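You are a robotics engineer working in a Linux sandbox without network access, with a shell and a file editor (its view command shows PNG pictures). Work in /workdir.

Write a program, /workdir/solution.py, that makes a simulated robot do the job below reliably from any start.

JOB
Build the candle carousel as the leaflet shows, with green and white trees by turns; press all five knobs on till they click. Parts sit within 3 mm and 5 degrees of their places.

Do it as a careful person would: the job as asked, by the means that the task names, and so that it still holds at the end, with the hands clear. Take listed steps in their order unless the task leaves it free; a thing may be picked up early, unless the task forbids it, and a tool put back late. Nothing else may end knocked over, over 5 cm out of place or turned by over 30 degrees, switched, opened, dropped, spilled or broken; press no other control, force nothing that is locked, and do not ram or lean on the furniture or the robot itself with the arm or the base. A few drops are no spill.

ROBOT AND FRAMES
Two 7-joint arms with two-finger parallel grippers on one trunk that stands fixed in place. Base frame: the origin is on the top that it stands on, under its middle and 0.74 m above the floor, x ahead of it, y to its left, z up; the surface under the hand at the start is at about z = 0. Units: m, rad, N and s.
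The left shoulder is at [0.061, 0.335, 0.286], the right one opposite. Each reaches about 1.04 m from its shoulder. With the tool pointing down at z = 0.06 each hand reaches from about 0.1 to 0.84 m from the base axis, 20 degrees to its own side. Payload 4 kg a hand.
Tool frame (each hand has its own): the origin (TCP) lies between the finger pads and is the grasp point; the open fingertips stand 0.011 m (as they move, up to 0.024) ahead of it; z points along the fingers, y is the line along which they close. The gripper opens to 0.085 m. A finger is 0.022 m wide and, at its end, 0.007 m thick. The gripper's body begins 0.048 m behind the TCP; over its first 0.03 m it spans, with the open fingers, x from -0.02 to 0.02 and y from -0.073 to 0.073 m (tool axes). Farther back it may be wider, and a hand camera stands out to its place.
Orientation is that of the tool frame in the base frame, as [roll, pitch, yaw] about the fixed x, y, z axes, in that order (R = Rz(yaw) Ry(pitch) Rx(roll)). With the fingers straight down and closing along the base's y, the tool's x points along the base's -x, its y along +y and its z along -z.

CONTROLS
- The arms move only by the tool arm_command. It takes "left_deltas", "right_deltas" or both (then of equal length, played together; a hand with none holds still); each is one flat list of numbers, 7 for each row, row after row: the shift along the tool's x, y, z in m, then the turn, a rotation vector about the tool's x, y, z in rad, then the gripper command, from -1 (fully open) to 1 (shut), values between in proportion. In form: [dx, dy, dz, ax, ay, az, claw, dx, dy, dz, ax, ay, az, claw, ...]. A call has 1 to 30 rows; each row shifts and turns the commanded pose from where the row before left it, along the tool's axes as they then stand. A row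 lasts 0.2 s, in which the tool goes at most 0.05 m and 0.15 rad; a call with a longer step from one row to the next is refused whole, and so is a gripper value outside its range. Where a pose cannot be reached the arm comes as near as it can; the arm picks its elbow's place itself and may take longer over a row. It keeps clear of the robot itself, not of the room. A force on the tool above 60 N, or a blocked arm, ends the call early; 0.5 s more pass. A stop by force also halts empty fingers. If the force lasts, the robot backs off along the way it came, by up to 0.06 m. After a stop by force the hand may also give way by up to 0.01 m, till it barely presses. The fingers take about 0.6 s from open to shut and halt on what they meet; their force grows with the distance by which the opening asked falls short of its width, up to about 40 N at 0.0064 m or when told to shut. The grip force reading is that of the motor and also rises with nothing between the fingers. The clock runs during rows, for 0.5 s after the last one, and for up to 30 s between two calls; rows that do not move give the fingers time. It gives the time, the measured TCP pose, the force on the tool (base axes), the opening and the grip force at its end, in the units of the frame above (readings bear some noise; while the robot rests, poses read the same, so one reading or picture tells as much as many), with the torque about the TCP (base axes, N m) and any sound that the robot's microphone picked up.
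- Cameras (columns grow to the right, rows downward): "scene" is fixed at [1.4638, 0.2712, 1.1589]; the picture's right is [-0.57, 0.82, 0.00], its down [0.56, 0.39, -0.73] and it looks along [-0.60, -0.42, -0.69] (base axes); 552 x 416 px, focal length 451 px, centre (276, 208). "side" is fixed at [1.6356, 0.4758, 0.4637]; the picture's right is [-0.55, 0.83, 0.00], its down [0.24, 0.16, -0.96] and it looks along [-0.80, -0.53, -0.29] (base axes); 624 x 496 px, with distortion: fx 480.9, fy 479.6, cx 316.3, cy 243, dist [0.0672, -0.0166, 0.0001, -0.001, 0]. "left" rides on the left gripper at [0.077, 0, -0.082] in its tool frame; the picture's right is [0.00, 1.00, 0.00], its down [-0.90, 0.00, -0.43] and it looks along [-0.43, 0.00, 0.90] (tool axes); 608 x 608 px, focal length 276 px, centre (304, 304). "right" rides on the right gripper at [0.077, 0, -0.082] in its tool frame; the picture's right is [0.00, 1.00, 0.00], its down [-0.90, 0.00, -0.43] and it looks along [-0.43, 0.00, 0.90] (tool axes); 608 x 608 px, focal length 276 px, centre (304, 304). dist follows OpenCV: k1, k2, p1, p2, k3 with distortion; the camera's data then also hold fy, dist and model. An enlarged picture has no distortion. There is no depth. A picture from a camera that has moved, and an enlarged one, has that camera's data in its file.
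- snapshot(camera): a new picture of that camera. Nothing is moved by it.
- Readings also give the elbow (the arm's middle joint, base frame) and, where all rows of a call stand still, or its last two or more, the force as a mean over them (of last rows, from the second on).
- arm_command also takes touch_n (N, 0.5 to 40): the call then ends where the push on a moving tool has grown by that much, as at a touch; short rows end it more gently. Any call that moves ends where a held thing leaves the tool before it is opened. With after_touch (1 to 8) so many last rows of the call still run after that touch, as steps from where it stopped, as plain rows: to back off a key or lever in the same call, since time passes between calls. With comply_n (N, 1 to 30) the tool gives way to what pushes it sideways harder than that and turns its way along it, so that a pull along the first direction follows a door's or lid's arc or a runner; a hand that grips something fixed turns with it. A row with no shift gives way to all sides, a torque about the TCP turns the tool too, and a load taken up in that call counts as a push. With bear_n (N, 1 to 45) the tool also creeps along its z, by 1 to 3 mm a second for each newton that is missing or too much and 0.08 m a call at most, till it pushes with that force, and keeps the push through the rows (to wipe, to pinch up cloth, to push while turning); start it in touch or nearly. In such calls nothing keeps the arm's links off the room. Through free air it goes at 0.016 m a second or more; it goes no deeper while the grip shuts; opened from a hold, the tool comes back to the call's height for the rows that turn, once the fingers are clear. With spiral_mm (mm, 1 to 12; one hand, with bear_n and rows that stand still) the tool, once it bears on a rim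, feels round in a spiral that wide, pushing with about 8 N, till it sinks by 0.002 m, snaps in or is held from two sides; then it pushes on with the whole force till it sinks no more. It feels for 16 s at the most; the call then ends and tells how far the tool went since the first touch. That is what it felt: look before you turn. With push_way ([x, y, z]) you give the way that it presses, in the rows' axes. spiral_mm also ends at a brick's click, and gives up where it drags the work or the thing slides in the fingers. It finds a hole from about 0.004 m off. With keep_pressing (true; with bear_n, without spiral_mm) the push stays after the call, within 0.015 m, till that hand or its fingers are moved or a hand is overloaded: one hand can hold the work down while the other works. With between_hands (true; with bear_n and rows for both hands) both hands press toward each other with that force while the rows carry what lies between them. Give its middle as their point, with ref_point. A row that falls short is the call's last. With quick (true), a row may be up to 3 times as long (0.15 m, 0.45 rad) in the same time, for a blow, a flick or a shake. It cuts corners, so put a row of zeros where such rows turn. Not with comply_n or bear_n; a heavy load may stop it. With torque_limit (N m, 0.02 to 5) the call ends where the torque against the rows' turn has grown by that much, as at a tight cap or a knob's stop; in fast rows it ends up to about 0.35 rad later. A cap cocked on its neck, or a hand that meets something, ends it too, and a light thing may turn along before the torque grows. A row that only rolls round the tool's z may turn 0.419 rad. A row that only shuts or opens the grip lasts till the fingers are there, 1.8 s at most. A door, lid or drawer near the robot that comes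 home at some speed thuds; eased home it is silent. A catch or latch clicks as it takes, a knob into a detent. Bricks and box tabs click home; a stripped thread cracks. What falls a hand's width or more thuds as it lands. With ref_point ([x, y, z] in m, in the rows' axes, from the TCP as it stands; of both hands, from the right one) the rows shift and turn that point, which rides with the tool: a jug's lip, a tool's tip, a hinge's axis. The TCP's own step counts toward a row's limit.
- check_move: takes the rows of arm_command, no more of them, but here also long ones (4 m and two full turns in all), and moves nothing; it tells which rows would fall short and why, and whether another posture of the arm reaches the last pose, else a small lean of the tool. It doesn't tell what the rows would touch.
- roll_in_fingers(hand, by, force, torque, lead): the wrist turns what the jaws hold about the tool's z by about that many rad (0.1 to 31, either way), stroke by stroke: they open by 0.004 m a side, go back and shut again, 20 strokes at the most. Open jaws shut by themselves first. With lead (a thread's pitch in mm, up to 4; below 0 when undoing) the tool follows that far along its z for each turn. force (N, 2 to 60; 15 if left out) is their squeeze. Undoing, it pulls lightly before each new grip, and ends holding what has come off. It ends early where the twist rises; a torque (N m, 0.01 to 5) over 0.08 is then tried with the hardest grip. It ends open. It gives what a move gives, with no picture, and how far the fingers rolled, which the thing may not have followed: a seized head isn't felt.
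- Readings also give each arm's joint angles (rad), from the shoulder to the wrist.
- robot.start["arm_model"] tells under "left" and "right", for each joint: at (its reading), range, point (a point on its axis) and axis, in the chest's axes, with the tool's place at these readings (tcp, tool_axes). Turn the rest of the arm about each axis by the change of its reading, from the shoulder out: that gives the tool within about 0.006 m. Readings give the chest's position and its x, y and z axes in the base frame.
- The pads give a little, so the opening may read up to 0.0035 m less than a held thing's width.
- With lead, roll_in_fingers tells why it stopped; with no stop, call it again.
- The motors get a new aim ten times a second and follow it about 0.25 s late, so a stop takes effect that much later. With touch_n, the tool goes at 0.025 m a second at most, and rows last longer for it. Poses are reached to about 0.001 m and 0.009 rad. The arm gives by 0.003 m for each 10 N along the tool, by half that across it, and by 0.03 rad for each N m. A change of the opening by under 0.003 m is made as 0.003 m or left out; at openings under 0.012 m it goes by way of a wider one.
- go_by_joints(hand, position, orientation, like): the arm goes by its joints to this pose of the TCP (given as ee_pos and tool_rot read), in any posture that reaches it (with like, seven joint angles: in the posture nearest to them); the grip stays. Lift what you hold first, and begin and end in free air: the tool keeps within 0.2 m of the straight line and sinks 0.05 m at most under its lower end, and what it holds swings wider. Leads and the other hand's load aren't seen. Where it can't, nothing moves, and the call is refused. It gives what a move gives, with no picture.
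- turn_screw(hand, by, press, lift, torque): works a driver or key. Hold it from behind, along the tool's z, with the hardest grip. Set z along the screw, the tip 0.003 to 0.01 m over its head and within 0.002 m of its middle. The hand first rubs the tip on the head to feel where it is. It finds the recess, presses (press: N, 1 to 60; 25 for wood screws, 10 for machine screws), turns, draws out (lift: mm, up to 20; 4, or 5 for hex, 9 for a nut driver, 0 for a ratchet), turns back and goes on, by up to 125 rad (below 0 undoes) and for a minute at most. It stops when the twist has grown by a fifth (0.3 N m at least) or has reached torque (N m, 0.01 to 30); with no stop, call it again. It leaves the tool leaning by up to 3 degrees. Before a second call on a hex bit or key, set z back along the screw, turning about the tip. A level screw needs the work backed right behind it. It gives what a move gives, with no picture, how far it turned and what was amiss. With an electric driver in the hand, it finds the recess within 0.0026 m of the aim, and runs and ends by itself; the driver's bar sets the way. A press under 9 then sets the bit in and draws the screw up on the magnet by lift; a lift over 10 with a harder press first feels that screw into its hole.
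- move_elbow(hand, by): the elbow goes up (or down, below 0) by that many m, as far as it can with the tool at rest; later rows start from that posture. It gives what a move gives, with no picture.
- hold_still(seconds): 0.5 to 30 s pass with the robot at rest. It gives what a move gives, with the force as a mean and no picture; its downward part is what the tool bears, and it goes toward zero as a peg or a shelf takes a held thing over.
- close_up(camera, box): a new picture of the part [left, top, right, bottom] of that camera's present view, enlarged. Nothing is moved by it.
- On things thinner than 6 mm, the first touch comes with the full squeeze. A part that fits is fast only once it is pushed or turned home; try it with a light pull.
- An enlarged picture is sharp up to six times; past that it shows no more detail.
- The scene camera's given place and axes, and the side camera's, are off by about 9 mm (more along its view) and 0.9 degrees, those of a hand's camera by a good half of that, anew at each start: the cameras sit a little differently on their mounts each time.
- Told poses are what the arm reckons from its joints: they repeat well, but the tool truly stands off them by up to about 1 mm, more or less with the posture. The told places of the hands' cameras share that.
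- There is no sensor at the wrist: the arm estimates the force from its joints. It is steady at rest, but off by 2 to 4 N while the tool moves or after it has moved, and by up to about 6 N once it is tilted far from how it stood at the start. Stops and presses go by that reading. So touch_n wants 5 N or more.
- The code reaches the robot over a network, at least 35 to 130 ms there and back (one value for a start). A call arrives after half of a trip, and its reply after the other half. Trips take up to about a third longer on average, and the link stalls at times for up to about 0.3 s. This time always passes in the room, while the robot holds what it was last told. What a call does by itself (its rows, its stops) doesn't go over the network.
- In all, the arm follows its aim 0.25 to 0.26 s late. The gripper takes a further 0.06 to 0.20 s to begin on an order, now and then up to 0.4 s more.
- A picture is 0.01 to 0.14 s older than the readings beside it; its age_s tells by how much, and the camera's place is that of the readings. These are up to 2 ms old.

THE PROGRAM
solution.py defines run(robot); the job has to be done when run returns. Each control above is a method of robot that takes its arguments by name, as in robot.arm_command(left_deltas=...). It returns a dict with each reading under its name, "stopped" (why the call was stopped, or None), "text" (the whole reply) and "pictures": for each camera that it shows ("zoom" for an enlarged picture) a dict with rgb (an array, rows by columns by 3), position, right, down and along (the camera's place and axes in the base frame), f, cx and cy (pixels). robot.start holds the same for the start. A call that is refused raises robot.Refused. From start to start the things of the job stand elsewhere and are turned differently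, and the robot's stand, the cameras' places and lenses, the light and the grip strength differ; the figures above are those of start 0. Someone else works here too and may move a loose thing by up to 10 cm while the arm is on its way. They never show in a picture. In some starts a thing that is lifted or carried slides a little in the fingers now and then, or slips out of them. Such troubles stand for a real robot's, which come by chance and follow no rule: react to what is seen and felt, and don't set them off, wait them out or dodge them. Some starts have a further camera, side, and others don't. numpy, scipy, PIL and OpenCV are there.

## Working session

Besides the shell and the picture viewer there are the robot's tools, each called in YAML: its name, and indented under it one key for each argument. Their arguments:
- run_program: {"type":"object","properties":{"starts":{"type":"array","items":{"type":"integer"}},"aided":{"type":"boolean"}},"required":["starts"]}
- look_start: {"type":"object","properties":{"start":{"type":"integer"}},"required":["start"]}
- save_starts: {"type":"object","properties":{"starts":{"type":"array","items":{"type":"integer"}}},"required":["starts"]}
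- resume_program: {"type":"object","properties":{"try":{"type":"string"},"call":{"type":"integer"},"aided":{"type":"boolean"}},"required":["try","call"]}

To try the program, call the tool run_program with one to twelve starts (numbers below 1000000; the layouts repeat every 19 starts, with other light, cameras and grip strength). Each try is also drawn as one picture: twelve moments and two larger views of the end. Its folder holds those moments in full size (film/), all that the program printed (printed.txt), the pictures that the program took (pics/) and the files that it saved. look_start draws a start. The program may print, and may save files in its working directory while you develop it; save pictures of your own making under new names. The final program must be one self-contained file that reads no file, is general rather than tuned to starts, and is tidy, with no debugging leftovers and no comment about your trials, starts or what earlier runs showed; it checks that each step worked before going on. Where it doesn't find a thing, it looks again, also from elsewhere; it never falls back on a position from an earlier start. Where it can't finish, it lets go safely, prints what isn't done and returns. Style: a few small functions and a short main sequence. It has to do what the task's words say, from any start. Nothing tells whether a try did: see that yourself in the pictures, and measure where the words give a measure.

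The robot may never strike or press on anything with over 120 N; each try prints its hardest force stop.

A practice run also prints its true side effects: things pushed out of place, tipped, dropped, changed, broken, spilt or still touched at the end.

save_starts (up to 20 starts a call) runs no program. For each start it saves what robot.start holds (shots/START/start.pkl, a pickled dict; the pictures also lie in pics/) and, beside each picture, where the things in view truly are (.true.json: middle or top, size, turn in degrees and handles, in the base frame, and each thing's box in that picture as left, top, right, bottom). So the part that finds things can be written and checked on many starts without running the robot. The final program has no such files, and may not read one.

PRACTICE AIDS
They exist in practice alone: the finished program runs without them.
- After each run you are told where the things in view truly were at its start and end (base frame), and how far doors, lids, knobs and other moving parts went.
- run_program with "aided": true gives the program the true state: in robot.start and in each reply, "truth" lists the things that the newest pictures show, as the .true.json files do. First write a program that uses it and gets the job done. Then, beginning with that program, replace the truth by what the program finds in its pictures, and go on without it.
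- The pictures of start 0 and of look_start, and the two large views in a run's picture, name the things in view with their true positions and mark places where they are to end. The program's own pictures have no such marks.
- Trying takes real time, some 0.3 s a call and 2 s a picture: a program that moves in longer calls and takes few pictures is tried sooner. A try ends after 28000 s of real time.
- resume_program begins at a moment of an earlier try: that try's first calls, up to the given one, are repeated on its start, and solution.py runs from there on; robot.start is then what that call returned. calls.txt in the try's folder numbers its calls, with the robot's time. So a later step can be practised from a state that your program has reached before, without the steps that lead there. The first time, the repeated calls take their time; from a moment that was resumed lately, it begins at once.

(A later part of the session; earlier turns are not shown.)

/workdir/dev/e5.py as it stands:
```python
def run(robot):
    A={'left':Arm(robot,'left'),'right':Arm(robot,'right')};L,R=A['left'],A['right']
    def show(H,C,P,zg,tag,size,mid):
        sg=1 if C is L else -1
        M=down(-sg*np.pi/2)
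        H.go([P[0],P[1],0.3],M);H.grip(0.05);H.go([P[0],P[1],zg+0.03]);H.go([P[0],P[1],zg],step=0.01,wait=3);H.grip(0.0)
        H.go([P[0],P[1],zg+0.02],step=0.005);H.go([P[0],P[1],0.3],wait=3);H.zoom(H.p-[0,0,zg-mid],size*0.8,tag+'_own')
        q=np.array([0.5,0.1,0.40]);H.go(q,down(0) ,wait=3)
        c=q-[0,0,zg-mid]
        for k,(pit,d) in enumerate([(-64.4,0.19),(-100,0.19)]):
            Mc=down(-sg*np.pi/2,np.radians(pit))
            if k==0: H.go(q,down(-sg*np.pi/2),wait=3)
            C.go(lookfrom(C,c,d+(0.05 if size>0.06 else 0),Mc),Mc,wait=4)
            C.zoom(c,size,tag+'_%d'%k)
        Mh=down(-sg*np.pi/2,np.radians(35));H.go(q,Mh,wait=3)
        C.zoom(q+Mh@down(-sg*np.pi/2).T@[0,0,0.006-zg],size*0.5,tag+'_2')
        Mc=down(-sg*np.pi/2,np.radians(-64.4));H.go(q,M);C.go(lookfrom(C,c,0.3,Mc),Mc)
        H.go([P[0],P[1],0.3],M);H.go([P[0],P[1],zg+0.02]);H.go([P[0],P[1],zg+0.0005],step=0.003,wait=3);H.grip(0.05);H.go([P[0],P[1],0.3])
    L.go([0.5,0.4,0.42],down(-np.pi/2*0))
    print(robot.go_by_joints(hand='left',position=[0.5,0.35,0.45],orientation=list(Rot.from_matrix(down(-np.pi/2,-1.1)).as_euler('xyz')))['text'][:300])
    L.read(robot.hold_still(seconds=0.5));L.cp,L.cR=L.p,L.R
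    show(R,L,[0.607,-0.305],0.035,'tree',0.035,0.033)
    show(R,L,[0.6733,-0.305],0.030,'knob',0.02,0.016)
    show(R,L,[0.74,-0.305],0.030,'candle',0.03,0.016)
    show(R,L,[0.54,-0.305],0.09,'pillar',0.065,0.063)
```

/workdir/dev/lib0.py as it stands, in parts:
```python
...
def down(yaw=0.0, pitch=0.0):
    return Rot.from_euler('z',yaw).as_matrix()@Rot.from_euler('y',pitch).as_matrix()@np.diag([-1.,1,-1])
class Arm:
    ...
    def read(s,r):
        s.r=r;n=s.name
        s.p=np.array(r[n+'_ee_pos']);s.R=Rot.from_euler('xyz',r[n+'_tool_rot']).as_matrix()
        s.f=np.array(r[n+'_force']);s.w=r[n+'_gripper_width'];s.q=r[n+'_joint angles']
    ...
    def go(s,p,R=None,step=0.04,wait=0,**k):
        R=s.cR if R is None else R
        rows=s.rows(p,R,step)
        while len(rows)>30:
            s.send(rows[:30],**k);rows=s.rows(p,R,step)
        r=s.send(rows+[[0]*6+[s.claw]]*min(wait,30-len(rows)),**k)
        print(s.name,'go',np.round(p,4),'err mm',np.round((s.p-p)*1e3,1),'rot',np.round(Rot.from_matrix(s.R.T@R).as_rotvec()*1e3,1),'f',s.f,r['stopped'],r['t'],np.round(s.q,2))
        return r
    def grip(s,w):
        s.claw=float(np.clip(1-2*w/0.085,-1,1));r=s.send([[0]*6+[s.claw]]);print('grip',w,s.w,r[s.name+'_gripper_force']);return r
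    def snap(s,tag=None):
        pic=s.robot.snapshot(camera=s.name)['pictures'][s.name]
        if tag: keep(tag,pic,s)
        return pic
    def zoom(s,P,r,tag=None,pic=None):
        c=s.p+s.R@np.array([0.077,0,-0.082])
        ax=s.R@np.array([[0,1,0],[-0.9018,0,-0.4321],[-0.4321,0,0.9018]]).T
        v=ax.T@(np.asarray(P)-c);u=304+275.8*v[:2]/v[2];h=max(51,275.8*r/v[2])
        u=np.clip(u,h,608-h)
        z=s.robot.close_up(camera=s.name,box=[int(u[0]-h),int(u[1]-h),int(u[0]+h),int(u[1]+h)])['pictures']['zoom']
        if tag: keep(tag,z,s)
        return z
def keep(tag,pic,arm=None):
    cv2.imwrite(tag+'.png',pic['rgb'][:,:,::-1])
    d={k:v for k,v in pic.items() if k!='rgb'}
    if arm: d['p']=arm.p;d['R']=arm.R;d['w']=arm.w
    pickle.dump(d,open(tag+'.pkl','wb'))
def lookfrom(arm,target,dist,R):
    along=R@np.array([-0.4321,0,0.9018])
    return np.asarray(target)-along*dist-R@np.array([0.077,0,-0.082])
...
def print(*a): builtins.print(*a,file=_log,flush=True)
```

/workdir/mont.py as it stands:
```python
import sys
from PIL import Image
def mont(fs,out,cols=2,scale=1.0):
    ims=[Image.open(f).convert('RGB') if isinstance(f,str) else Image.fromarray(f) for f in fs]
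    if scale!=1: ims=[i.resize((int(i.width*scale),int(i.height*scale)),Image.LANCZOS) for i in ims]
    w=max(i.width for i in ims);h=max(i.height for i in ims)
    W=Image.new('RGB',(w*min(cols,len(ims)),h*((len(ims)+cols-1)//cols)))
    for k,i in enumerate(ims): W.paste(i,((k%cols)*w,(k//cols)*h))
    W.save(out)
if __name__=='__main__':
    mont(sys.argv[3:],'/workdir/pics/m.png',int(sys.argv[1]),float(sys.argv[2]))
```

View /workdir/pics/m.png

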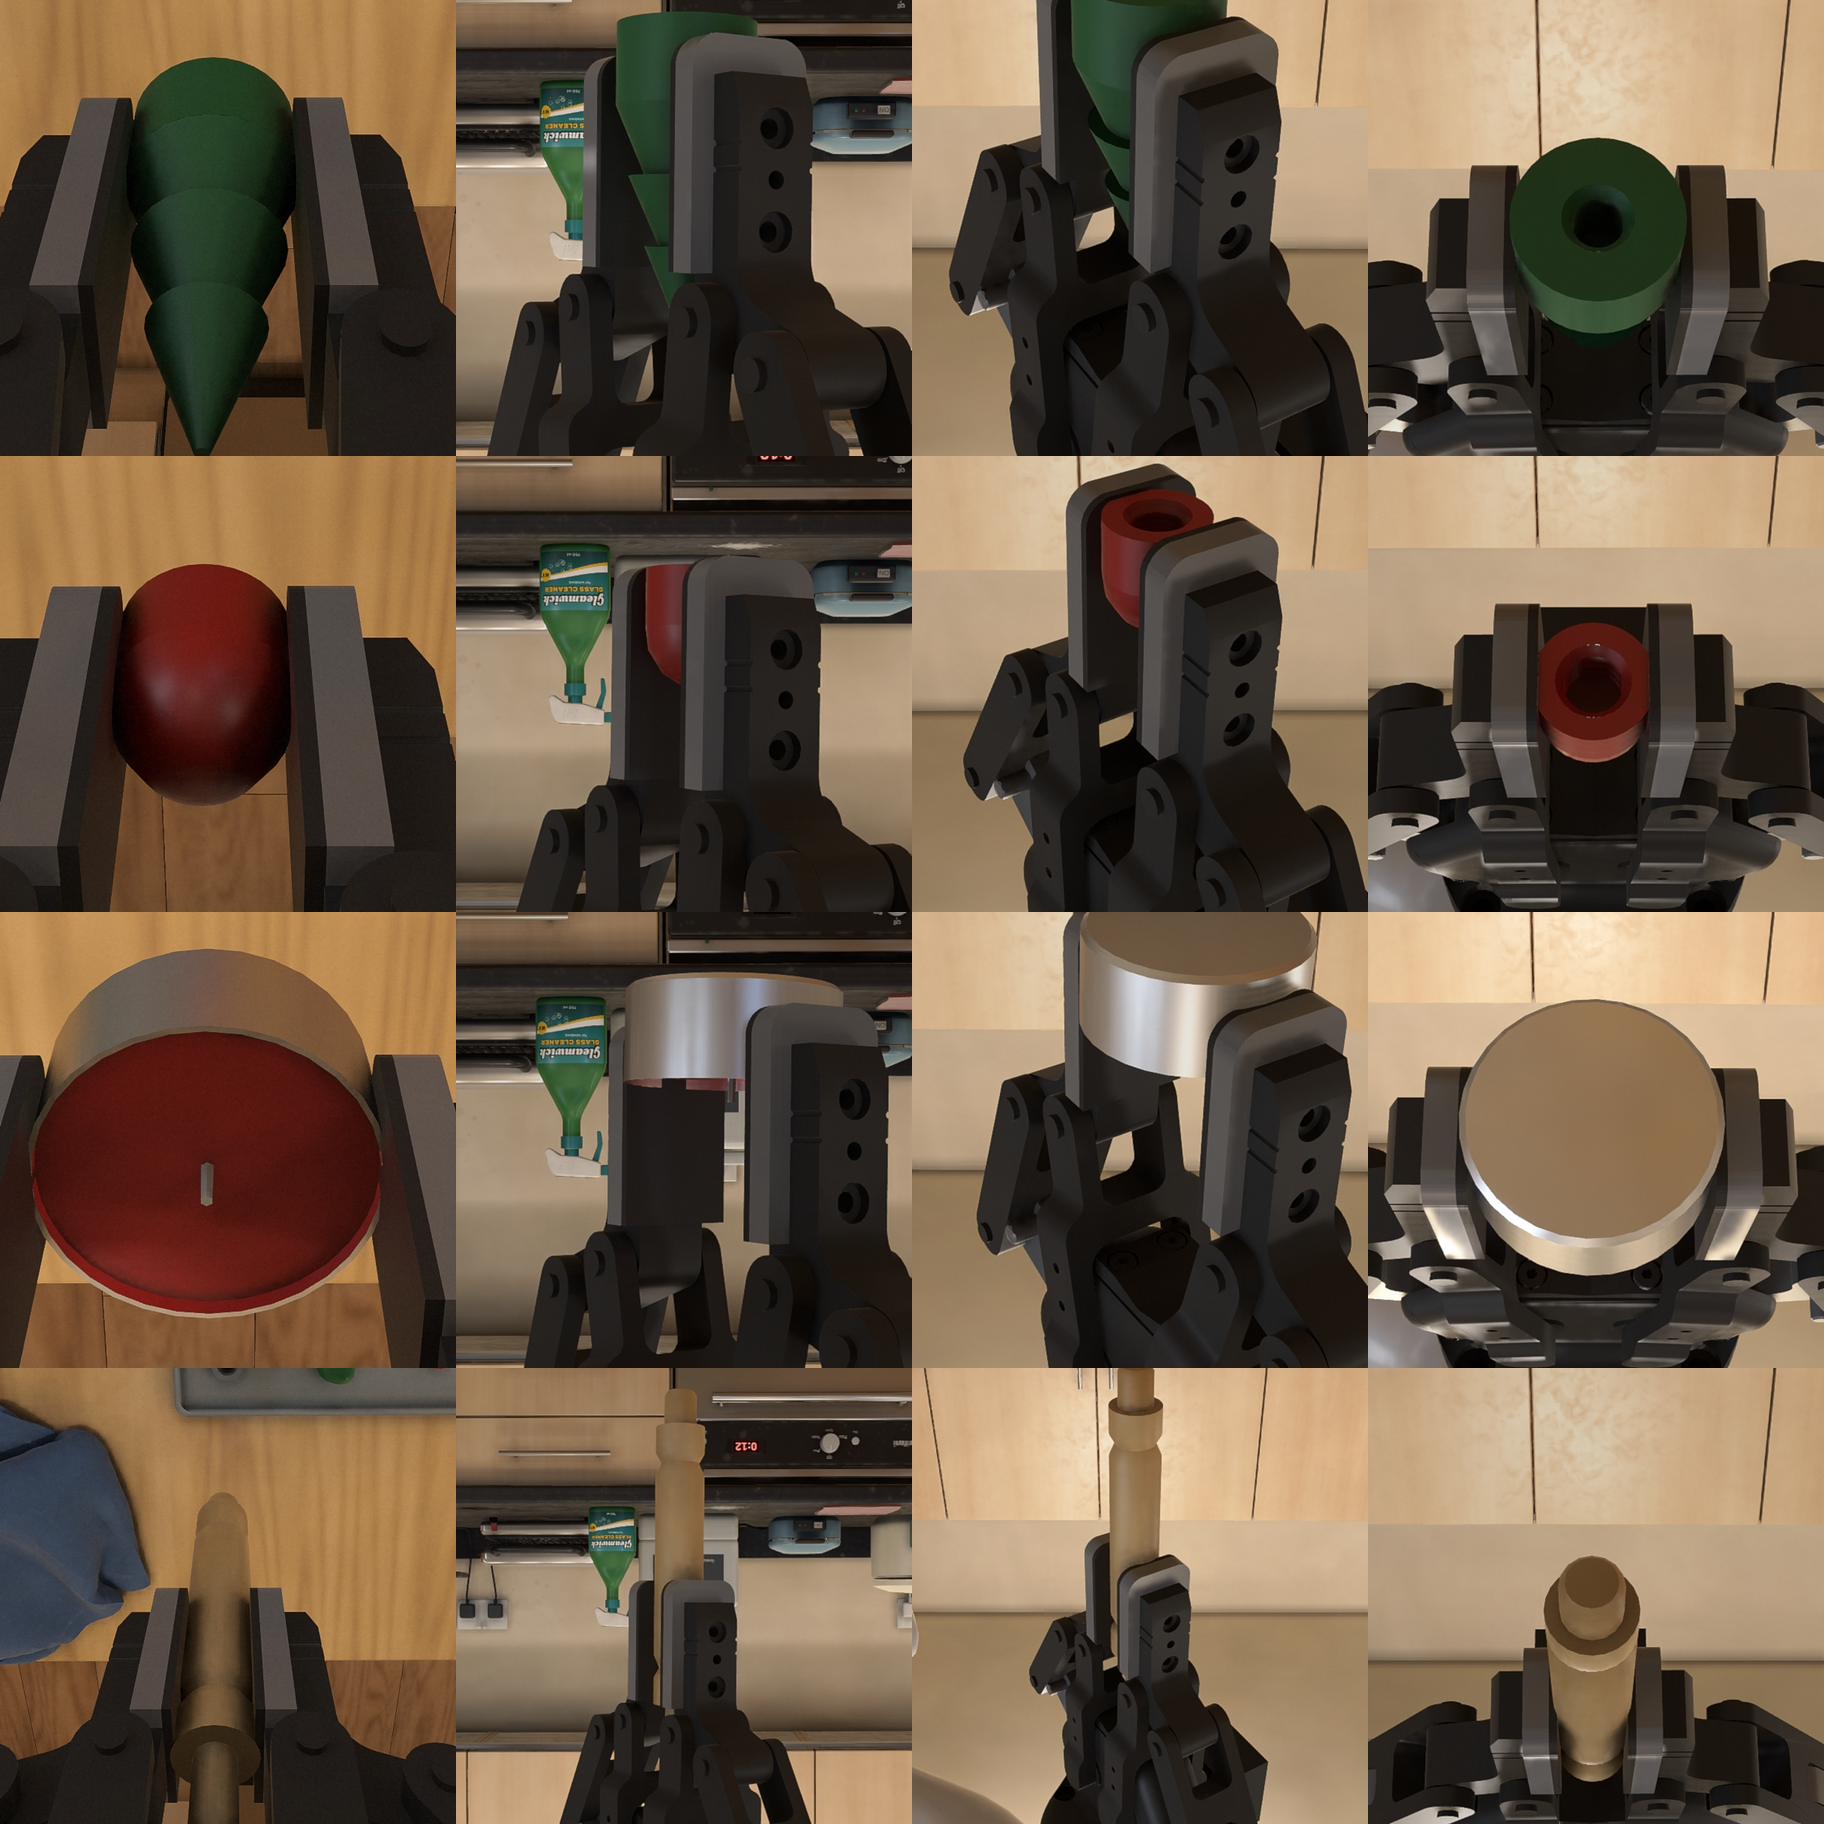

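```bash
cd /workdir; cat > dev/vis0.py <<'E'
import numpy as np, cv2, pickle
from scipy.spatial.transform import Rotation as Rot
from scipy import ndimage
np.set_printoptions(precision=3,suppress=True,linewidth=200)
MM=1e-3
def pose(p=(0,0,0),R=np.eye(3)):
    T=np.eye(4);T[:3,:3]=R;T[:3,3]=p;return T
def twist(x): return pose(x[:3],Rot.from_rotvec(x[3:6]).as_matrix())
def put(T,P): return P@T[:3,:3].T+T[:3,3]
inv=np.linalg.inv
a=np.radians(25.6)
MOUNT=pose([0.0773,0,-0.082],np.array([[0,1,0],[-np.cos(a),0,-np.sin(a)],[-np.sin(a),0,np.cos(a)]]).T)
class View:
    def __init__(s,pic):
        s.rgb=pic['rgb'];s.f=pic['f'];s.c=np.array([pic['cx'],pic['cy']])-0.5
        s.told=pose(pic['position'],Rot.from_matrix(np.column_stack([pic['right'],pic['down'],pic['along']])).as_matrix())
        s.tool=s.told@inv(MOUNT)
        s.lab=cv2.GaussianBlur(cv2.cvtColor(s.rgb.astype(np.float32)/255,cv2.COLOR_RGB2Lab),(0,0),0.8)
    def px(s,P): return s.f*P[...,:2]/P[...,2:]+s.c
def load(tag):
    d=pickle.load(open(tag+'.pkl','rb'));d['rgb']=cv2.imread(tag+'.png')[:,:,::-1].copy();v=View(d);v.d=d;return v
def inside(poly,r,z):
    a=poly;b=np.roll(poly,-1,0);res=np.zeros(r.shape,bool)
    for (r0,z0),(r1,z1) in zip(a,b):
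        if z0!=z1: res^=((z0>z)!=(z1>z))&(r<r0+(z-z0)*(r1-r0)/(z1-z0))
    return res
def samples(lathes,eye,n=None):
    """lathes: list of (profile mm, (x,y) mm). fixed count of samples for given topology"""
    P=[];N=[];ok=[]
    for prof,xy,cnt in lathes:
        prof=np.array(prof,float)*MM;o=np.array([*xy,0])*MM;e=eye-o
        rho,phi=np.hypot(*e[:2]),np.arctan2(e[1],e[0])
        for i,(r,z) in enumerate(prof):
            if not cnt[i][0]: continue
            t=np.linspace(0,2*np.pi,cnt[i][0],endpoint=False)
            p=np.column_stack([r*np.cos(t),r*np.sin(t),z+0*t]);P.append(p+o);N.append(np.cross(p-e,np.column_stack([-np.sin(t),np.cos(t),0*t])));ok.append(np.ones(len(t),bool))
        for i,(a,b) in enumerate(zip(prof,np.roll(prof,-1,0))):
            k=cnt[i][1]
            if not k: continue
            nr,nz=b[1]-a[1],a[0]-b[0]
            r,z=(a+np.outer((np.arange(k)+.5)/k,b-a)).T
            c=(nr*r+nz*(z-e[2]))/(nr*rho)
            for sg in (1,-1):
                t=phi+sg*np.arccos(np.clip(c,-1,1))
                P.append(np.column_stack([r*np.cos(t),r*np.sin(t),z])+o);N.append(np.column_stack([nr*np.cos(t),nr*np.sin(t),nz+0*t]));ok.append(abs(c)<1)
    return np.vstack(P),np.vstack(N),np.concatenate(ok)
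def counts(prof,sp=1.5):
    prof=np.array(prof,float);out=[]
    for a,b,c in zip(np.roll(prof,1,0),prof,np.roll(prof,-1,0)):
        u,v=b-a,c-b;ang=np.arctan2(u[0]*v[1]-u[1]*v[0],u@v)
        out.append((int(max(12,min(120,2*np.pi*b[0]/sp))) if b[0]>0 and abs(ang)>0.5 else 0,int(np.ceil(np.hypot(*v)/sp)) if v[1]>0 and b[0]>0 else 0))
    return out
def visible(lathes,P,eye):
    d=eye-P;d/=np.linalg.norm(d,axis=1)[:,None]
    Q=(P[:,None]+d[:,None]*(np.r_[0.7:30:0.7,30:120:2]*MM)[None,:,None])/MM
    hid=np.zeros(len(P),bool)
    for prof,xy,_ in lathes:
        r=np.hypot(Q[...,0]-xy[0],Q[...,1]-xy[1]);p=np.array(prof,float)
        hid|=(inside(p,r+0.05,Q[...,2]+0.05)&inside(p,np.maximum(r-0.05,0),Q[...,2]+0.05)).any(1)
    return ~hid
def profile(v,u,n,S):
    s=np.arange(-S-1,S+1.1,0.5);t=n[:,::-1]*[1,-1]
    acc=0
    for k in (-2,-1,0,1,2):
        q=((u+k*t)[:,None]+n[:,None]*s[None,:,None]).astype(np.float32)
        acc=acc+cv2.remap(v.lab,q[...,0],q[...,1],cv2.INTER_LINEAR,borderMode=cv2.BORDER_REPLICATE)/5
    return s[2:-2],np.linalg.norm(acc[:,4:]-acc[:,:-4],axis=2)/2
def normals(v,Pc,Nc):
    n=Nc[:,:2]/np.linalg.norm(Nc[:,:2],axis=1)[:,None];return n
def fitall(views,model,x0,sig,sched=(8,5,3,2,1.5,1,1),mask=None,verbose=False):
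    """model(x,k)->(lathes,T body->cam)"""
    x=np.array(x0,float);sig=np.array(sig,float)
    for sc in sched:
        A=[];B=[];W=[];dbg=[]
        for k,v in enumerate(views):
            la,T=model(x,k);eye=inv(T)[:3,3];P,N,ok=samples(la,eye);Pc=put(T,P);u=v.px(Pc)
            ok&=(u>4).all(1)&(u<np.array(v.rgb.shape[1::-1])-5).all(1)
            ok[ok]=visible(la,P[ok],eye)
            if mask: ok&=mask(v,k,u,Pc)
            n=normals(v,Pc,N@T[:3,:3].T)[ok];u=u[ok]
            J=[]
            for j in range(len(x)):
                y=x.copy();y[j]+=sig[j]*1e-3;l2,T2=model(y,k);P2=samples(l2,inv(T2)[:3,3])[0]
                J.append(((v.px(put(T2,P2))[ok]-u)*n).sum(1)*1e3)
            s,g=profile(v,u,n,int(3*sc+2))
            pk=(g>=np.roll(g,1,1))&(g>=np.roll(g,-1,1));pk[:,[0,-1]]=False
            w=pk*(g/(g+3))**2*np.exp(-s**2/2/sc**2);i=np.clip(w.argmax(1),1,len(s)-2);r=np.arange(len(i))
            a,b,c=g[r,i-1],g[r,i],g[r,i+1];d=s[i]+0.25*(a-c)/np.minimum(a-2*b+c,-1e-6)*pk[r,i]
            A.append(np.array(J).T);B.append(d);W.append(w[r,i]);dbg.append((u,n,d,w[r,i]))
        A=np.vstack(A);B=np.concatenate(B);W=np.concatenate(W);dx=np.zeros(len(x))
        for it in range(6):
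            w=W/(1+((B-A@dx)/(0.6*sc))**2)/(sc**2)
            H=A.T@(A*w[:,None])+np.eye(len(x));dx=np.linalg.solve(H,A.T@(w*B)-(x-x0)/sig)
        x=x+dx*sig
        if verbose: print(sc,np.median(abs(B-A@dx)),W.mean())
    return x,sig*np.sqrt(np.diag(inv(H))),dbg
def draw(v,dbg,k=1):
    im=cv2.resize(v.rgb,None,fx=k,fy=k,interpolation=cv2.INTER_CUBIC)
    for u,w in zip(dbg[0],dbg[3]): cv2.circle(im,tuple(np.round(((u+.5)*k-.5)*16).astype(int)),12,(0,255,255) if w>0.15 else (255,0,255),-1,cv2.LINE_AA,4)
    return im
E
cat > dev/m1.py <<'E'
import sys;sys.path[:0]=['/workdir','/workdir/dev']
from vis0 import *
from mont import mont
V=[load('/workdir/runs/005_start0/z%02d'%k) for k in range(13)]
def hit(v,uv,z):
    d=v.told[:3,:3]@np.r_[(np.array(uv)-v.c)/v.f,1];return v.told[:3,3]+d*(z-v.told[2,3])/d[2]
mont([V[k].rgb for k in (0,3,9,12)],'/workdir/pics/m.png',2,1)
E
python3 dev/m1.py
```

```text
(no output)
```

View /workdir/pics/m.png

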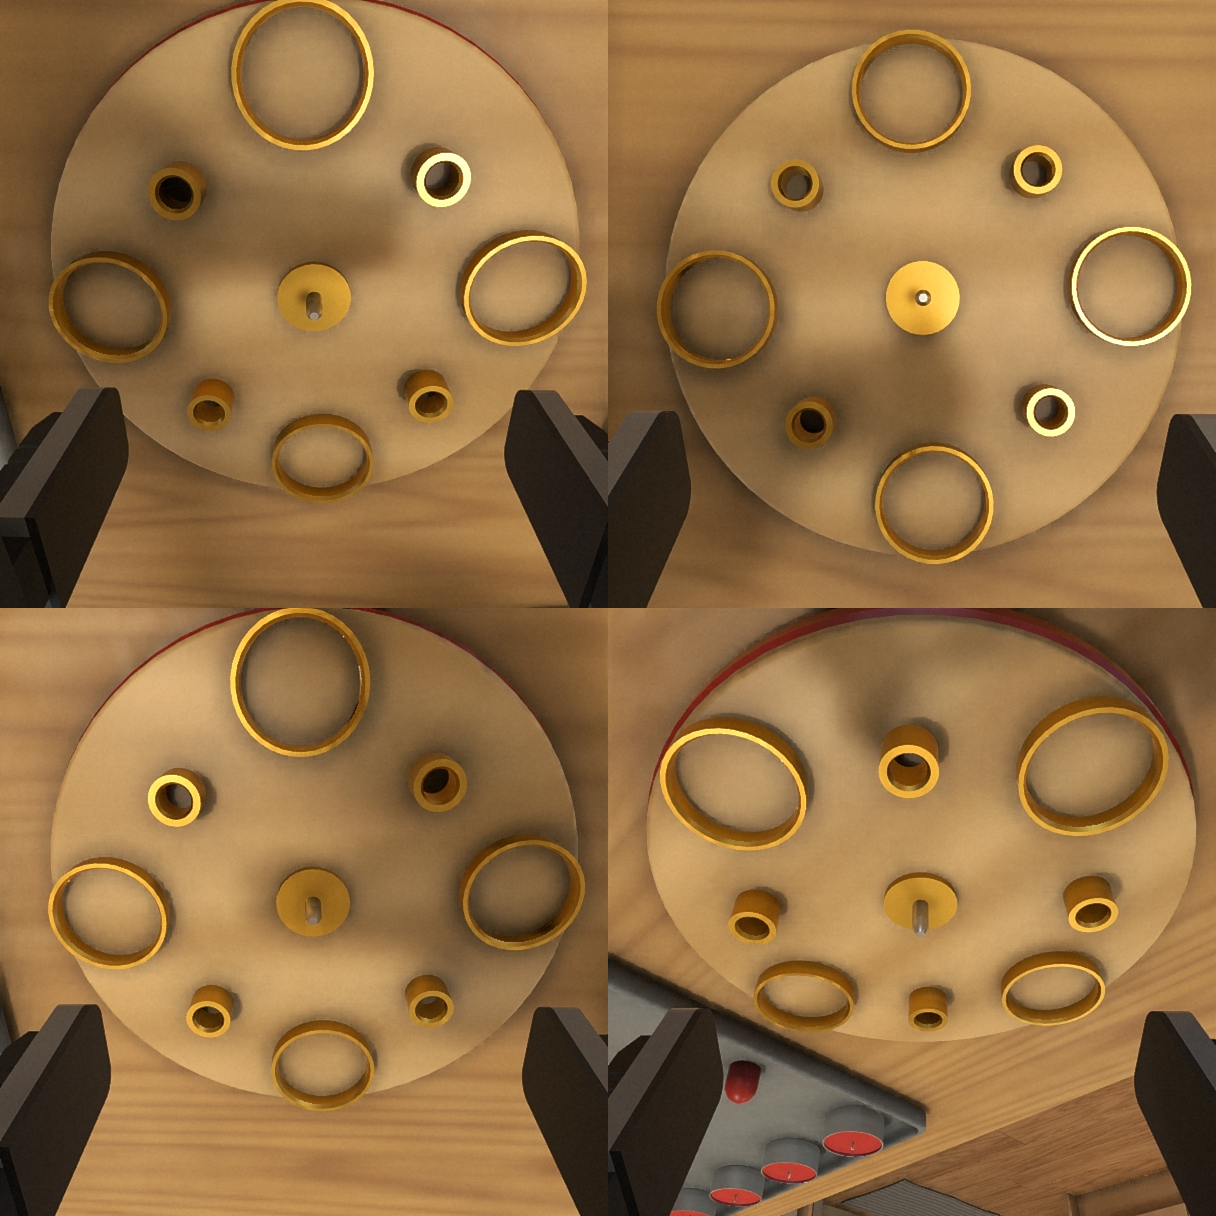

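```bash
cd /workdir; cat > dev/m1.py <<'E'
import sys;sys.path[:0]=['/workdir','/workdir/dev']
from vis0 import *
from mont import mont
from scipy.optimize import least_squares
V=[load('/workdir/runs/005_start0/z%02d'%k) for k in range(13)]
def body(x): return pose([x[6],x[7],x[8]],Rot.from_euler('z',x[9]).as_matrix())
def cam(x,k): return V[k].tool@MOUNT@twist(x)
pts={0:[((0,0,16),(314,297)),((79,0,22),(303,74)),((0,-79,22),(526,288)),((0,79,22),(108,309))],3:[((0,0,16),(315,298)),((79,0,22),(304,89)),((-79,0,22),(326,505))],9:[((0,0,16),(313,295)),((-79,0,22),(300,73)),((0,-79,22),(107,306))],12:[((0,0,16),(313,296))]}
def res(x): return np.concatenate([V[k].px(put(inv(cam(x,k))@body(x),np.array(P)*MM))-uv for k in pts for P,uv in pts[k]]+[x[:3]/0.005,x[3:6]/0.01,[x[8]/0.001]])
r=least_squares(res,[0]*6+[0.624,-0.03,0,0.05]);print(r.x,r.fun)
names='H Rw rc ro ri rh sc so si sh dr dh pr ph pt pc'.split()
g0=np.array([14,100,79,22.4,20,22,62,9,6,24,14,16,3,34,1.6,31])
def lat(g,cn=None):
    H,Rw,rc,ro,ri,rh,sc,so,si,sh,dr,dh,pr,ph,pt,pc=g
    L=[([(0,0),(Rw,0),(Rw,H),(dr,H),(dr,dh),(pr,dh),(pr,pc),(pt,ph),(0,ph)],(0,0))]
    for k in range(4):
        a=k*np.pi/2
        L.append(([(ri,H),(ro,H),(ro,rh),(ri,rh)],(rc*np.cos(a),rc*np.sin(a))))
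        a+=np.pi/4
        L.append(([(si,H),(so,H),(so,sh),(si,sh)],(sc*np.cos(a),sc*np.sin(a))))
    return L
C=[counts(p,2.5) for p,_ in lat(g0)];C[0][1]=(0,0)
def model(x,k): return [(p,xy,c) for (p,xy),c in zip(lat(x[10:26]),C)],inv(cam(x,k))@body(x)
def mask(v,k,u,Pc):
    d=cv2.dilate((v.rgb.max(2)<50).astype(np.uint8),np.ones((9,9)));ui=np.clip(u.astype(int),0,607);return d[ui[:,1],ui[:,0]]==0
x,s,dbg=fitall(V,model,np.r_[r.x,g0],[.005]*3+[.01]*3+[.003,.003,.0001,.02]+[2]*16,sched=(5,3,2,1.5,1,1),mask=mask,verbose=True)
print(x[:10]*1e3,s[:10]*1e3);print(dict(zip(names,np.round(x[10:],2))))
np.save('/workdir/dev/cal0.npy',x)
mont([draw(V[k],dbg[k]) for k in (0,12)],'/workdir/pics/m.png',2,1.4)
# per view free pose
for k in range(13):
    y,s,_=fitall([V[k]],lambda y,_:(model(x,k)[0],inv(cam(x,k))@twist(np.r_[y[:3],0,0,0])@body(x)@twist(np.r_[0,0,0,y[3:]])),np.zeros(6),[.003]*3+[.01]*3,sched=(2,1,1),mask=mask)
    print(k,y*1e3,s*1e3)
E
time python3 dev/m1.py
```

```text
[-0.001  0.008 -0.004  0.017 -0.01  -0.003  0.623 -0.031  0.002  0.055] [ 0.361 -2.453  0.297 -0.549 -0.046  3.451 -0.059  0.95   0.043 -0.894  0.084 -0.583  0.326  1.014 -0.338 -2.523  0.094  2.2   -0.331  2.938 -0.538 -3.941 -0.249  1.54  -0.747  1.683 -0.966 -0.27
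  2.151]
5 0.7488704306379688 0.482109783564259
3 0.5564228085190981 0.4900666345601426
2 0.5183019374727302 0.466027619405639
1.5 0.5068969519419183 0.4394737430291424
1 0.4928998992901487 0.3899828069096122
1 0.4777461572374455 0.39187112880591174
[ -1.284   3.893  -2.816   2.443  -8.889  -2.088 623.464 -30.34    2.153  56.394] [0.081 0.087 0.248 0.31  0.363 0.959 0.011 0.009 0.099 1.007]
{'H': np.float64(13.74), 'Rw': np.float64(100.8), 'rc': np.float64(78.49), 'ro': np.float64(22.34), 'ri': np.float64(20.63), 'rh': np.float64(21.7), 'sc': np.float64(63.47), 'so': np.float64(8.69), 'si': np.float64(6.25), 'sh': np.float64(25.69), 'dr': np.float64(14.05), 'dh': np.float64(17.64), 'pr': np.float64(2.9), 'ph': np.float64(32.75), 'pt': np.float64(1.51), 'pc': np.float64(30.53)}
0 [ 0.13  -0.031  0.06   1.373 -3.24  -0.093] [0.04  0.029 0.072 1.014 1.179 0.444]
1 [ 0.102  0.189 -0.246  1.463 -3.724 -0.065] [0.047 0.03  0.089 1.116 1.318 0.447]
2 [ 0.027 -0.056 -0.078  1.344 -2.652 -0.15 ] [0.029 0.028 0.07  1.211 1.274 0.389]
3 [-0.002 -0.064 -0.073  2.21  -2.05   0.299] [0.029 0.029 0.083 1.476 1.504 0.363]
4 [-0.073  0.046  0.089 -0.565 -2.179  0.258] [0.036 0.032 0.071 1.113 1.166 0.47 ]
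5 [-0.056  0.107  0.188 -1.223 -2.116  0.084] [0.032 0.045 0.086 1.227 1.179 0.464]
6 [ 0.296  0.062  0.198  1.865 -2.408 -0.264] [0.032 0.035 0.07  1.061 1.163 0.482]
7 [-0.242  0.301  0.062  2.3   -0.459 -0.416] [0.028 0.044 0.078 1.153 1.049 0.456]
8 [-0.028  0.105  0.217  1.037  0.61  -0.383] [0.034 0.037 0.076 1.136 1.122 0.475]
9 [-0.247 -0.146  0.263  0.406  1.339 -0.234] [0.043 0.028 0.078 1.069 1.209 0.448]
10 [ 0.106  0.163 -0.111  0.063  1.286  0.153] [0.033 0.031 0.094 1.515 1.59  0.386]
11 [-0.243 -0.3    0.274  0.624 -1.121 -0.19 ] [0.066 0.03  0.076 0.79  1.092 0.487]
12 [-0.092 -0.205  0.286  0.719 -1.306 -0.474] [0.05  0.05  0.066 0.877 0.785 0.535]
real	0m11.936s
user	0m12.491s
sys	0m0.150s
```

View /workdir/pics/m.png

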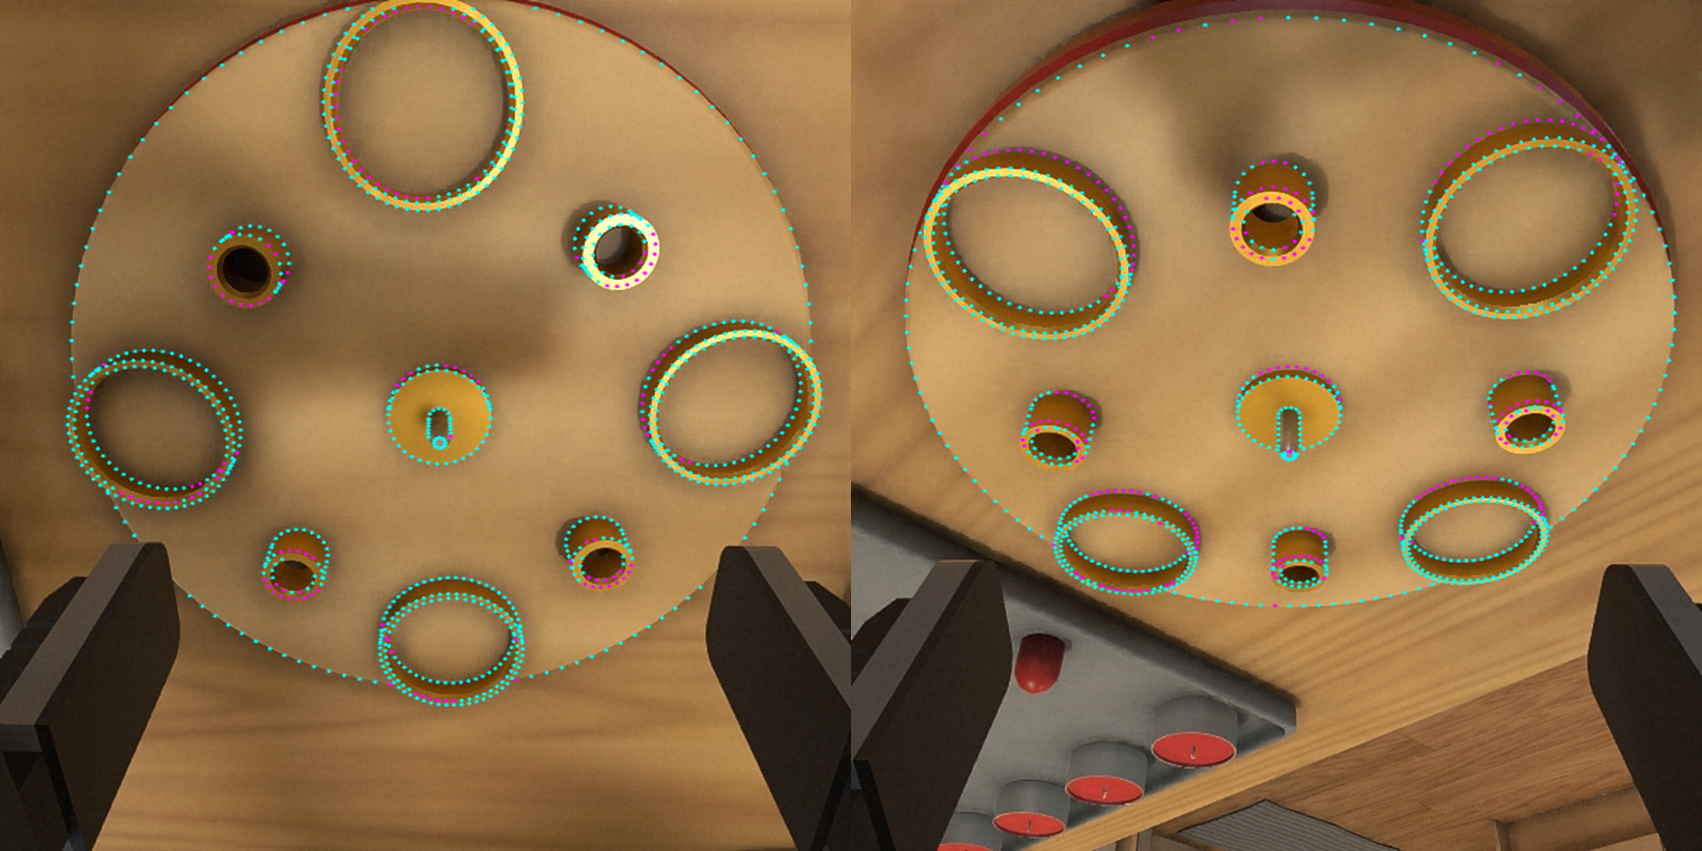

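```bash
cd /workdir; python3 - <<'E'
s=open('dev/m1.py').read()
s=s.replace("g0=np.array([14,100,79,22.4,20,22,62,9,6,24,14,16,3,34,1.6,31])","g0=np.array([15,100,78,22.5,20,23,63.5,9,6,28,14,18,3,34,1.5,31])")
s=s.replace("np.r_[r.x,g0]","np.r_[np.array([-1.284,3.893,-2.816,2.443,-8.889,-2.088,623.464,-30.34,0.5,56.394])/1e3,g0]").replace(".003,.003,.0001,.02]+[2]*16",".003,.003,.002,.02]+[2]*13+[.01,2,2]").replace("sched=(5,3,2,1.5,1,1)","sched=(4,3,3,2,2,1.5,1.5,1,1)")
s=s.replace("for k in range(13):\n    y,s","for k in range(0):\n    y,s").replace("np.round(x[10:],2)","np.round(x[10:],2).tolist()").replace(";print(r.x,r.fun)","")
open('dev/m1.py','w').write(s)
E
time python3 dev/m1.py
```

```text
4 0.5298170368491284 0.4877276777581483
3 0.4658394736194883 0.5069327962156952
3 0.46187781947850853 0.5089549406160183
2 0.44726118853035757 0.4878681390307316
2 0.44598009835367536 0.4874467997480373
1.5 0.43890282119097324 0.4654202811387881
1.5 0.43950637571257267 0.46500073094920397
1 0.4332243150183411 0.4207397461699505
1 0.4310126751314873 0.41995393730231056
[ -1.299   3.919  -2.894   2.491  -8.797  -2.74  623.462 -30.349   0.913  57.034] [0.078 0.082 0.241 0.295 0.35  0.918 0.01  0.009 0.161 0.965]
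{'H': 15.12, 'Rw': 100.78, 'rc': 78.51, 'ro': 22.34, 'ri': 20.63, 'rh': 22.96, 'sc': 63.41, 'so': 8.82, 'si': 6.36, 'sh': 28.0, 'dr': 14.05, 'dh': 18.91, 'pr': 2.9, 'ph': 34.0, 'pt': 1.5, 'pc': 30.82}
real	0m14.710s
user	0m15.420s
sys	0m0.146s
```

View /workdir/pics/m.png

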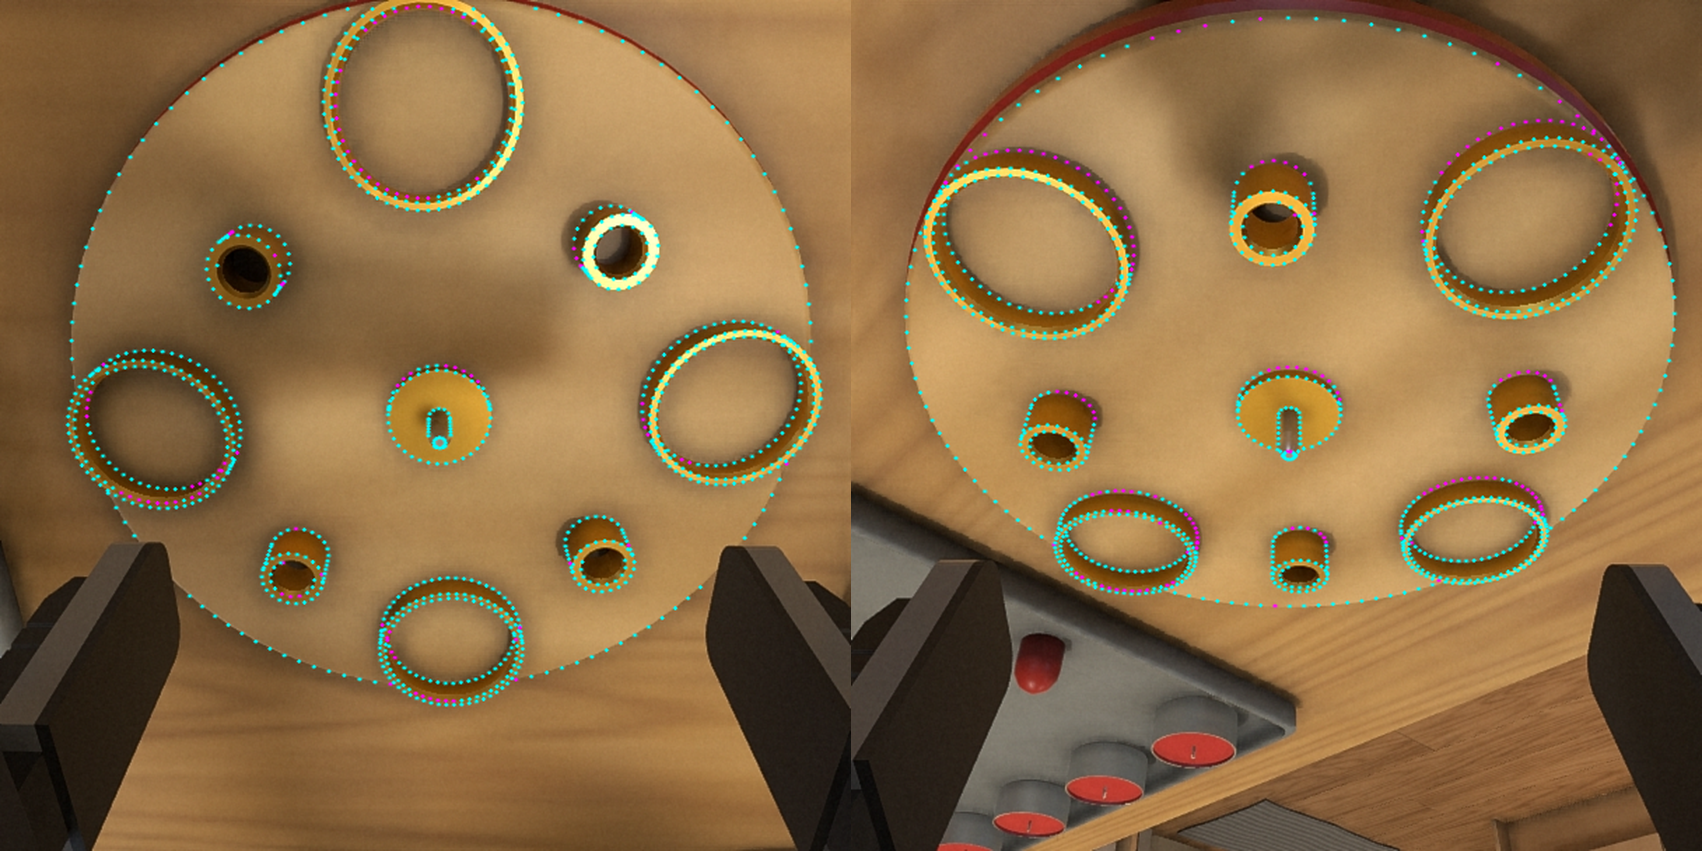

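```bash
cd /workdir; cat > dev/e6.py <<'E'
def run(robot):
    L,R=Arm(robot,'left'),Arm(robot,'right')
    def view(A,P,yaw,pitch,d,r,tag,zs=0.25):
        M=down(np.radians(yaw),np.radians(pitch));p=lookfrom(A,P,d,M)
        A.go([A.cp[0],A.cp[1],max(zs,A.cp[2])]);A.go([p[0],p[1],max(zs,p[2])],M);A.go(p,M,wait=4);A.zoom(P,r,tag)
    R.go([0.5,-0.4,0.3],down(0))
    B=[0.624,-0.03,0.02]
    L.go([0.55,0.1,0.3],down(0.5))
    for k,(y,p,d) in enumerate([(45,0,.22),(45,-20,.22),(135,0,.22),(180,15,.28),(225,0,.2),(135,0,.3)]): view(L,B,y,p,d,0.115,'z%02d'%k,0.22)
    L.go([0.6,0.2,0.25],down(np.radians(90)))
    view(L,[0.545,0.173,0.09],90,-30,0.26,0.09,'tt0',0.25);L.zoom([0.545,0.173,0.14],0.03,'tt1');L.zoom([0.545,0.173,0.02],0.055,'tt2');L.zoom([0.545,0.173,0.08],0.03,'tt3')
    view(L,[0.545,0.173,0.09],135,-10,0.26,0.09,'tt4',0.25);L.zoom([0.545,0.173,0.14],0.03,'tt5');L.zoom([0.545,0.173,0.02],0.055,'tt6')
    view(L,[0.554,0.327,0.016],135,0,0.18,0.085,'roof0');view(L,[0.554,0.327,0.016],90,-25,0.18,0.085,'roof1');L.zoom([0.554,0.327,0.016],0.02,'roof2')
    view(L,[0.69,0.21,0.016],90,-25,0.2,0.085,'fan0');L.zoom([0.69,0.21,0.016],0.02,'fan1');L.zoom([0.69,0.33,0.016],0.02,'fin0')
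    view(L,[0.69,0.21,0.016],135,15,0.2,0.085,'fan2');L.zoom([0.69,0.21,0.016],0.02,'fan3')
    view(L,[0.69,0.33,0.016],110,-25,0.15,0.02,'fin1');view(L,[0.69,0.33,0.016],170,15,0.15,0.02,'fin2');view(L,[0.69,0.33,0.016],60,0,0.15,0.02,'fin3')
    L.go([0.55,0.35,0.3],down(1.5))
    for k,(y,p) in enumerate([(-90,-30),(-120,0)]):
        view(R,[0.607,-0.405,0.03],y,p,0.16,0.035,'tree%d'%k);R.zoom([0.6733,-0.405,0.016],0.015,'knob%d'%k);R.zoom([0.74,-0.405,0.016],0.025,'candle%d'%k)
        view(R,[0.54,-0.405,0.07],y,p,0.2,0.065,'pillar%d'%k);R.zoom([0.54,-0.405,0.1],0.025,'ptop%d'%k);R.zoom([0.54,-0.405,0.015],0.025,'pbot%d'%k)
    R.go([0.5,-0.3,0.3],down(-1.57))
    R.go([0.5,-0.1,0.32],down(-np.pi/2))
    Mc=down(np.pi/2,np.radians(-64.4));c=np.array([0.5,-0.1,0.42])
    L.go([0.5,0.35,0.45],down(1.57));L.go(lookfrom(L,c,0.42,Mc),Mc,wait=4)
    for tag,yaw,w in [('h0',-90,0.085),('h1',-90,0.04),('h2',-90,0.015),('h3',0,0.015)]:
        R.go(R.cp,down(np.radians(yaw)));R.grip(w);R.go(R.cp,wait=4);z=L.zoom(c,0.15,tag);pickle.dump((R.p,R.R,R.w),open(tag+'_r.pkl','wb'));R.snap(tag+'own')
    R.go([0.5,-0.4,0.32],down(-np.pi/2))
    L.go([0.55,0.35,0.4],down(1.57))
    for i,b in enumerate([[330,165,430,245],[370,195,470,275]]): keep('leaf%d'%i,robot.close_up(camera='side',box=b)['pictures']['zoom'])
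E
cat dev/lib0.py dev/e6.py > solution.py
```

```text
(no output)
```

run_program:
  starts: [0]

```text
start 0: the program ran to its end; ended at 155 s after 125 calls; force stops 0; side effects: none; picture: runs/008_start0/film.png
truly, at the start (base frame, m): carousel base middle [0.624, -0.03, 0.017], turned 93.0 degrees; carousel turntable middle [0.545, 0.173, 0.084], turned 0.0 degrees; wooden tree middle [0.607, -0.405, 0.033], turned 0.0 degrees; carousel pillar middle [0.54, -0.405, 0.063], turned 0.0 degrees; carousel candle middle [0.74, -0.405, 0.015], turned 0.0 degrees; wooden tree middle [0.577, -0.275, 0.033], turned -51.0 degrees; carousel pillar middle [0.54, -0.338, 0.063], turned 0.0 degrees; carousel candle middle [0.74, -0.338, 0.015], turned 0.0 degrees; wooden tree middle [0.595, -0.341, 0.033], turned 171.0 degrees; carousel pillar middle [0.54, -0.272, 0.063], turned 0.0 degrees; carousel candle middle [0.74, -0.272, 0.015], turned 0.0 degrees; wooden tree middle [0.636, -0.246, 0.033], turned -103.0 degrees; carousel pillar middle [0.54, -0.205, 0.063], turned 0.0 degrees; carousel candle middle [0.74, -0.205, 0.015], turned 0.0 degrees; carousel roof middle [0.554, 0.327, 0.016], turned 90.0 degrees; carousel fan middle [0.69, 0.21, 0.018], turned 0.0 degrees
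truly, at the end (base frame, m): carousel base middle [0.624, -0.03, 0.017], turned 93.0 degrees; carousel turntable middle [0.54, 0.17, 0.084], turned 0.0 degrees; wooden tree middle [0.607, -0.405, 0.033], turned 0.0 degrees; carousel pillar middle [0.54, -0.405, 0.063], turned 0.0 degrees; carousel candle middle [0.74, -0.405, 0.015], turned 0.0 degrees; wooden tree middle [0.577, -0.275, 0.033], turned -51.0 degrees; carousel pillar middle [0.54, -0.338, 0.063], turned 0.0 degrees; carousel candle middle [0.74, -0.338, 0.015], turned 0.0 degrees; wooden tree middle [0.595, -0.341, 0.033], turned 171.0 degrees; carousel pillar middle [0.54, -0.272, 0.063], turned 0.0 degrees; carousel candle middle [0.74, -0.272, 0.015], turned 0.0 degrees; wooden tree middle [0.636, -0.246, 0.033], turned -103.0 degrees; carousel pillar middle [0.54, -0.205, 0.063], turned 0.0 degrees; carousel candle middle [0.74, -0.205, 0.015], turned 0.0 degrees; carousel roof middle [0.554, 0.327, 0.016], turned 90.0 degrees; carousel fan middle [0.69, 0.21, 0.018], turned 0.0 degrees
```

```bash
cd /workdir/runs/008_start0; grep -A1 RESET log.txt | cut -c1-190;  python3 ../../mont.py 5 0.65 tt{0,1,2,3}.png roof{0,1,2}.png fan{0,1,2}.png fin{1,2,3}.png tree0.png knob0.png pillar0.png ptop0.png pbot0.png leaf?.png
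```

```text
RESET None
left go [ 0.6612 -0.0672  0.22  ] err mm [-16.4  21.6  -1. ] rot [ -2.7  -5.5 781.4] f [-0.5  1.8  0.3] None 33.0 [ 0.57  1.22  0.13  0.04 -0.12  1.88 -0.56]
RESET None
left go [ 0.6612 -0.0672  0.2085] err mm [-14.2  17.2   6.8] rot [ -2.3 -14.1 544.4] f [0.4 1.  0.4] None 35.2 [ 0.58  1.22  0.3   0.03 -0.29  1.88 -0.33]
--
RESET None
left go [0.6784 0.2216 0.25  ] err mm [-3.5  4.5 -2.3] rot [ 7.   1.8 -1.5] f [-0.1  0.5 -1.2] None 74.1 [ 0.09  0.65  0.01  1.15 -0.2   1.15  0.78]
--
RESET None
left go [ 0.5    -0.4128  0.454 ] err mm [-2.000e-01  5.504e+02 -1.900e+00] rot [  -5.6 -817.    -1. ] f [0.5 0.5 0.7] None 131.6 [0.74 0.58 0.44 0.66 0.06 2.05 1.25]
```

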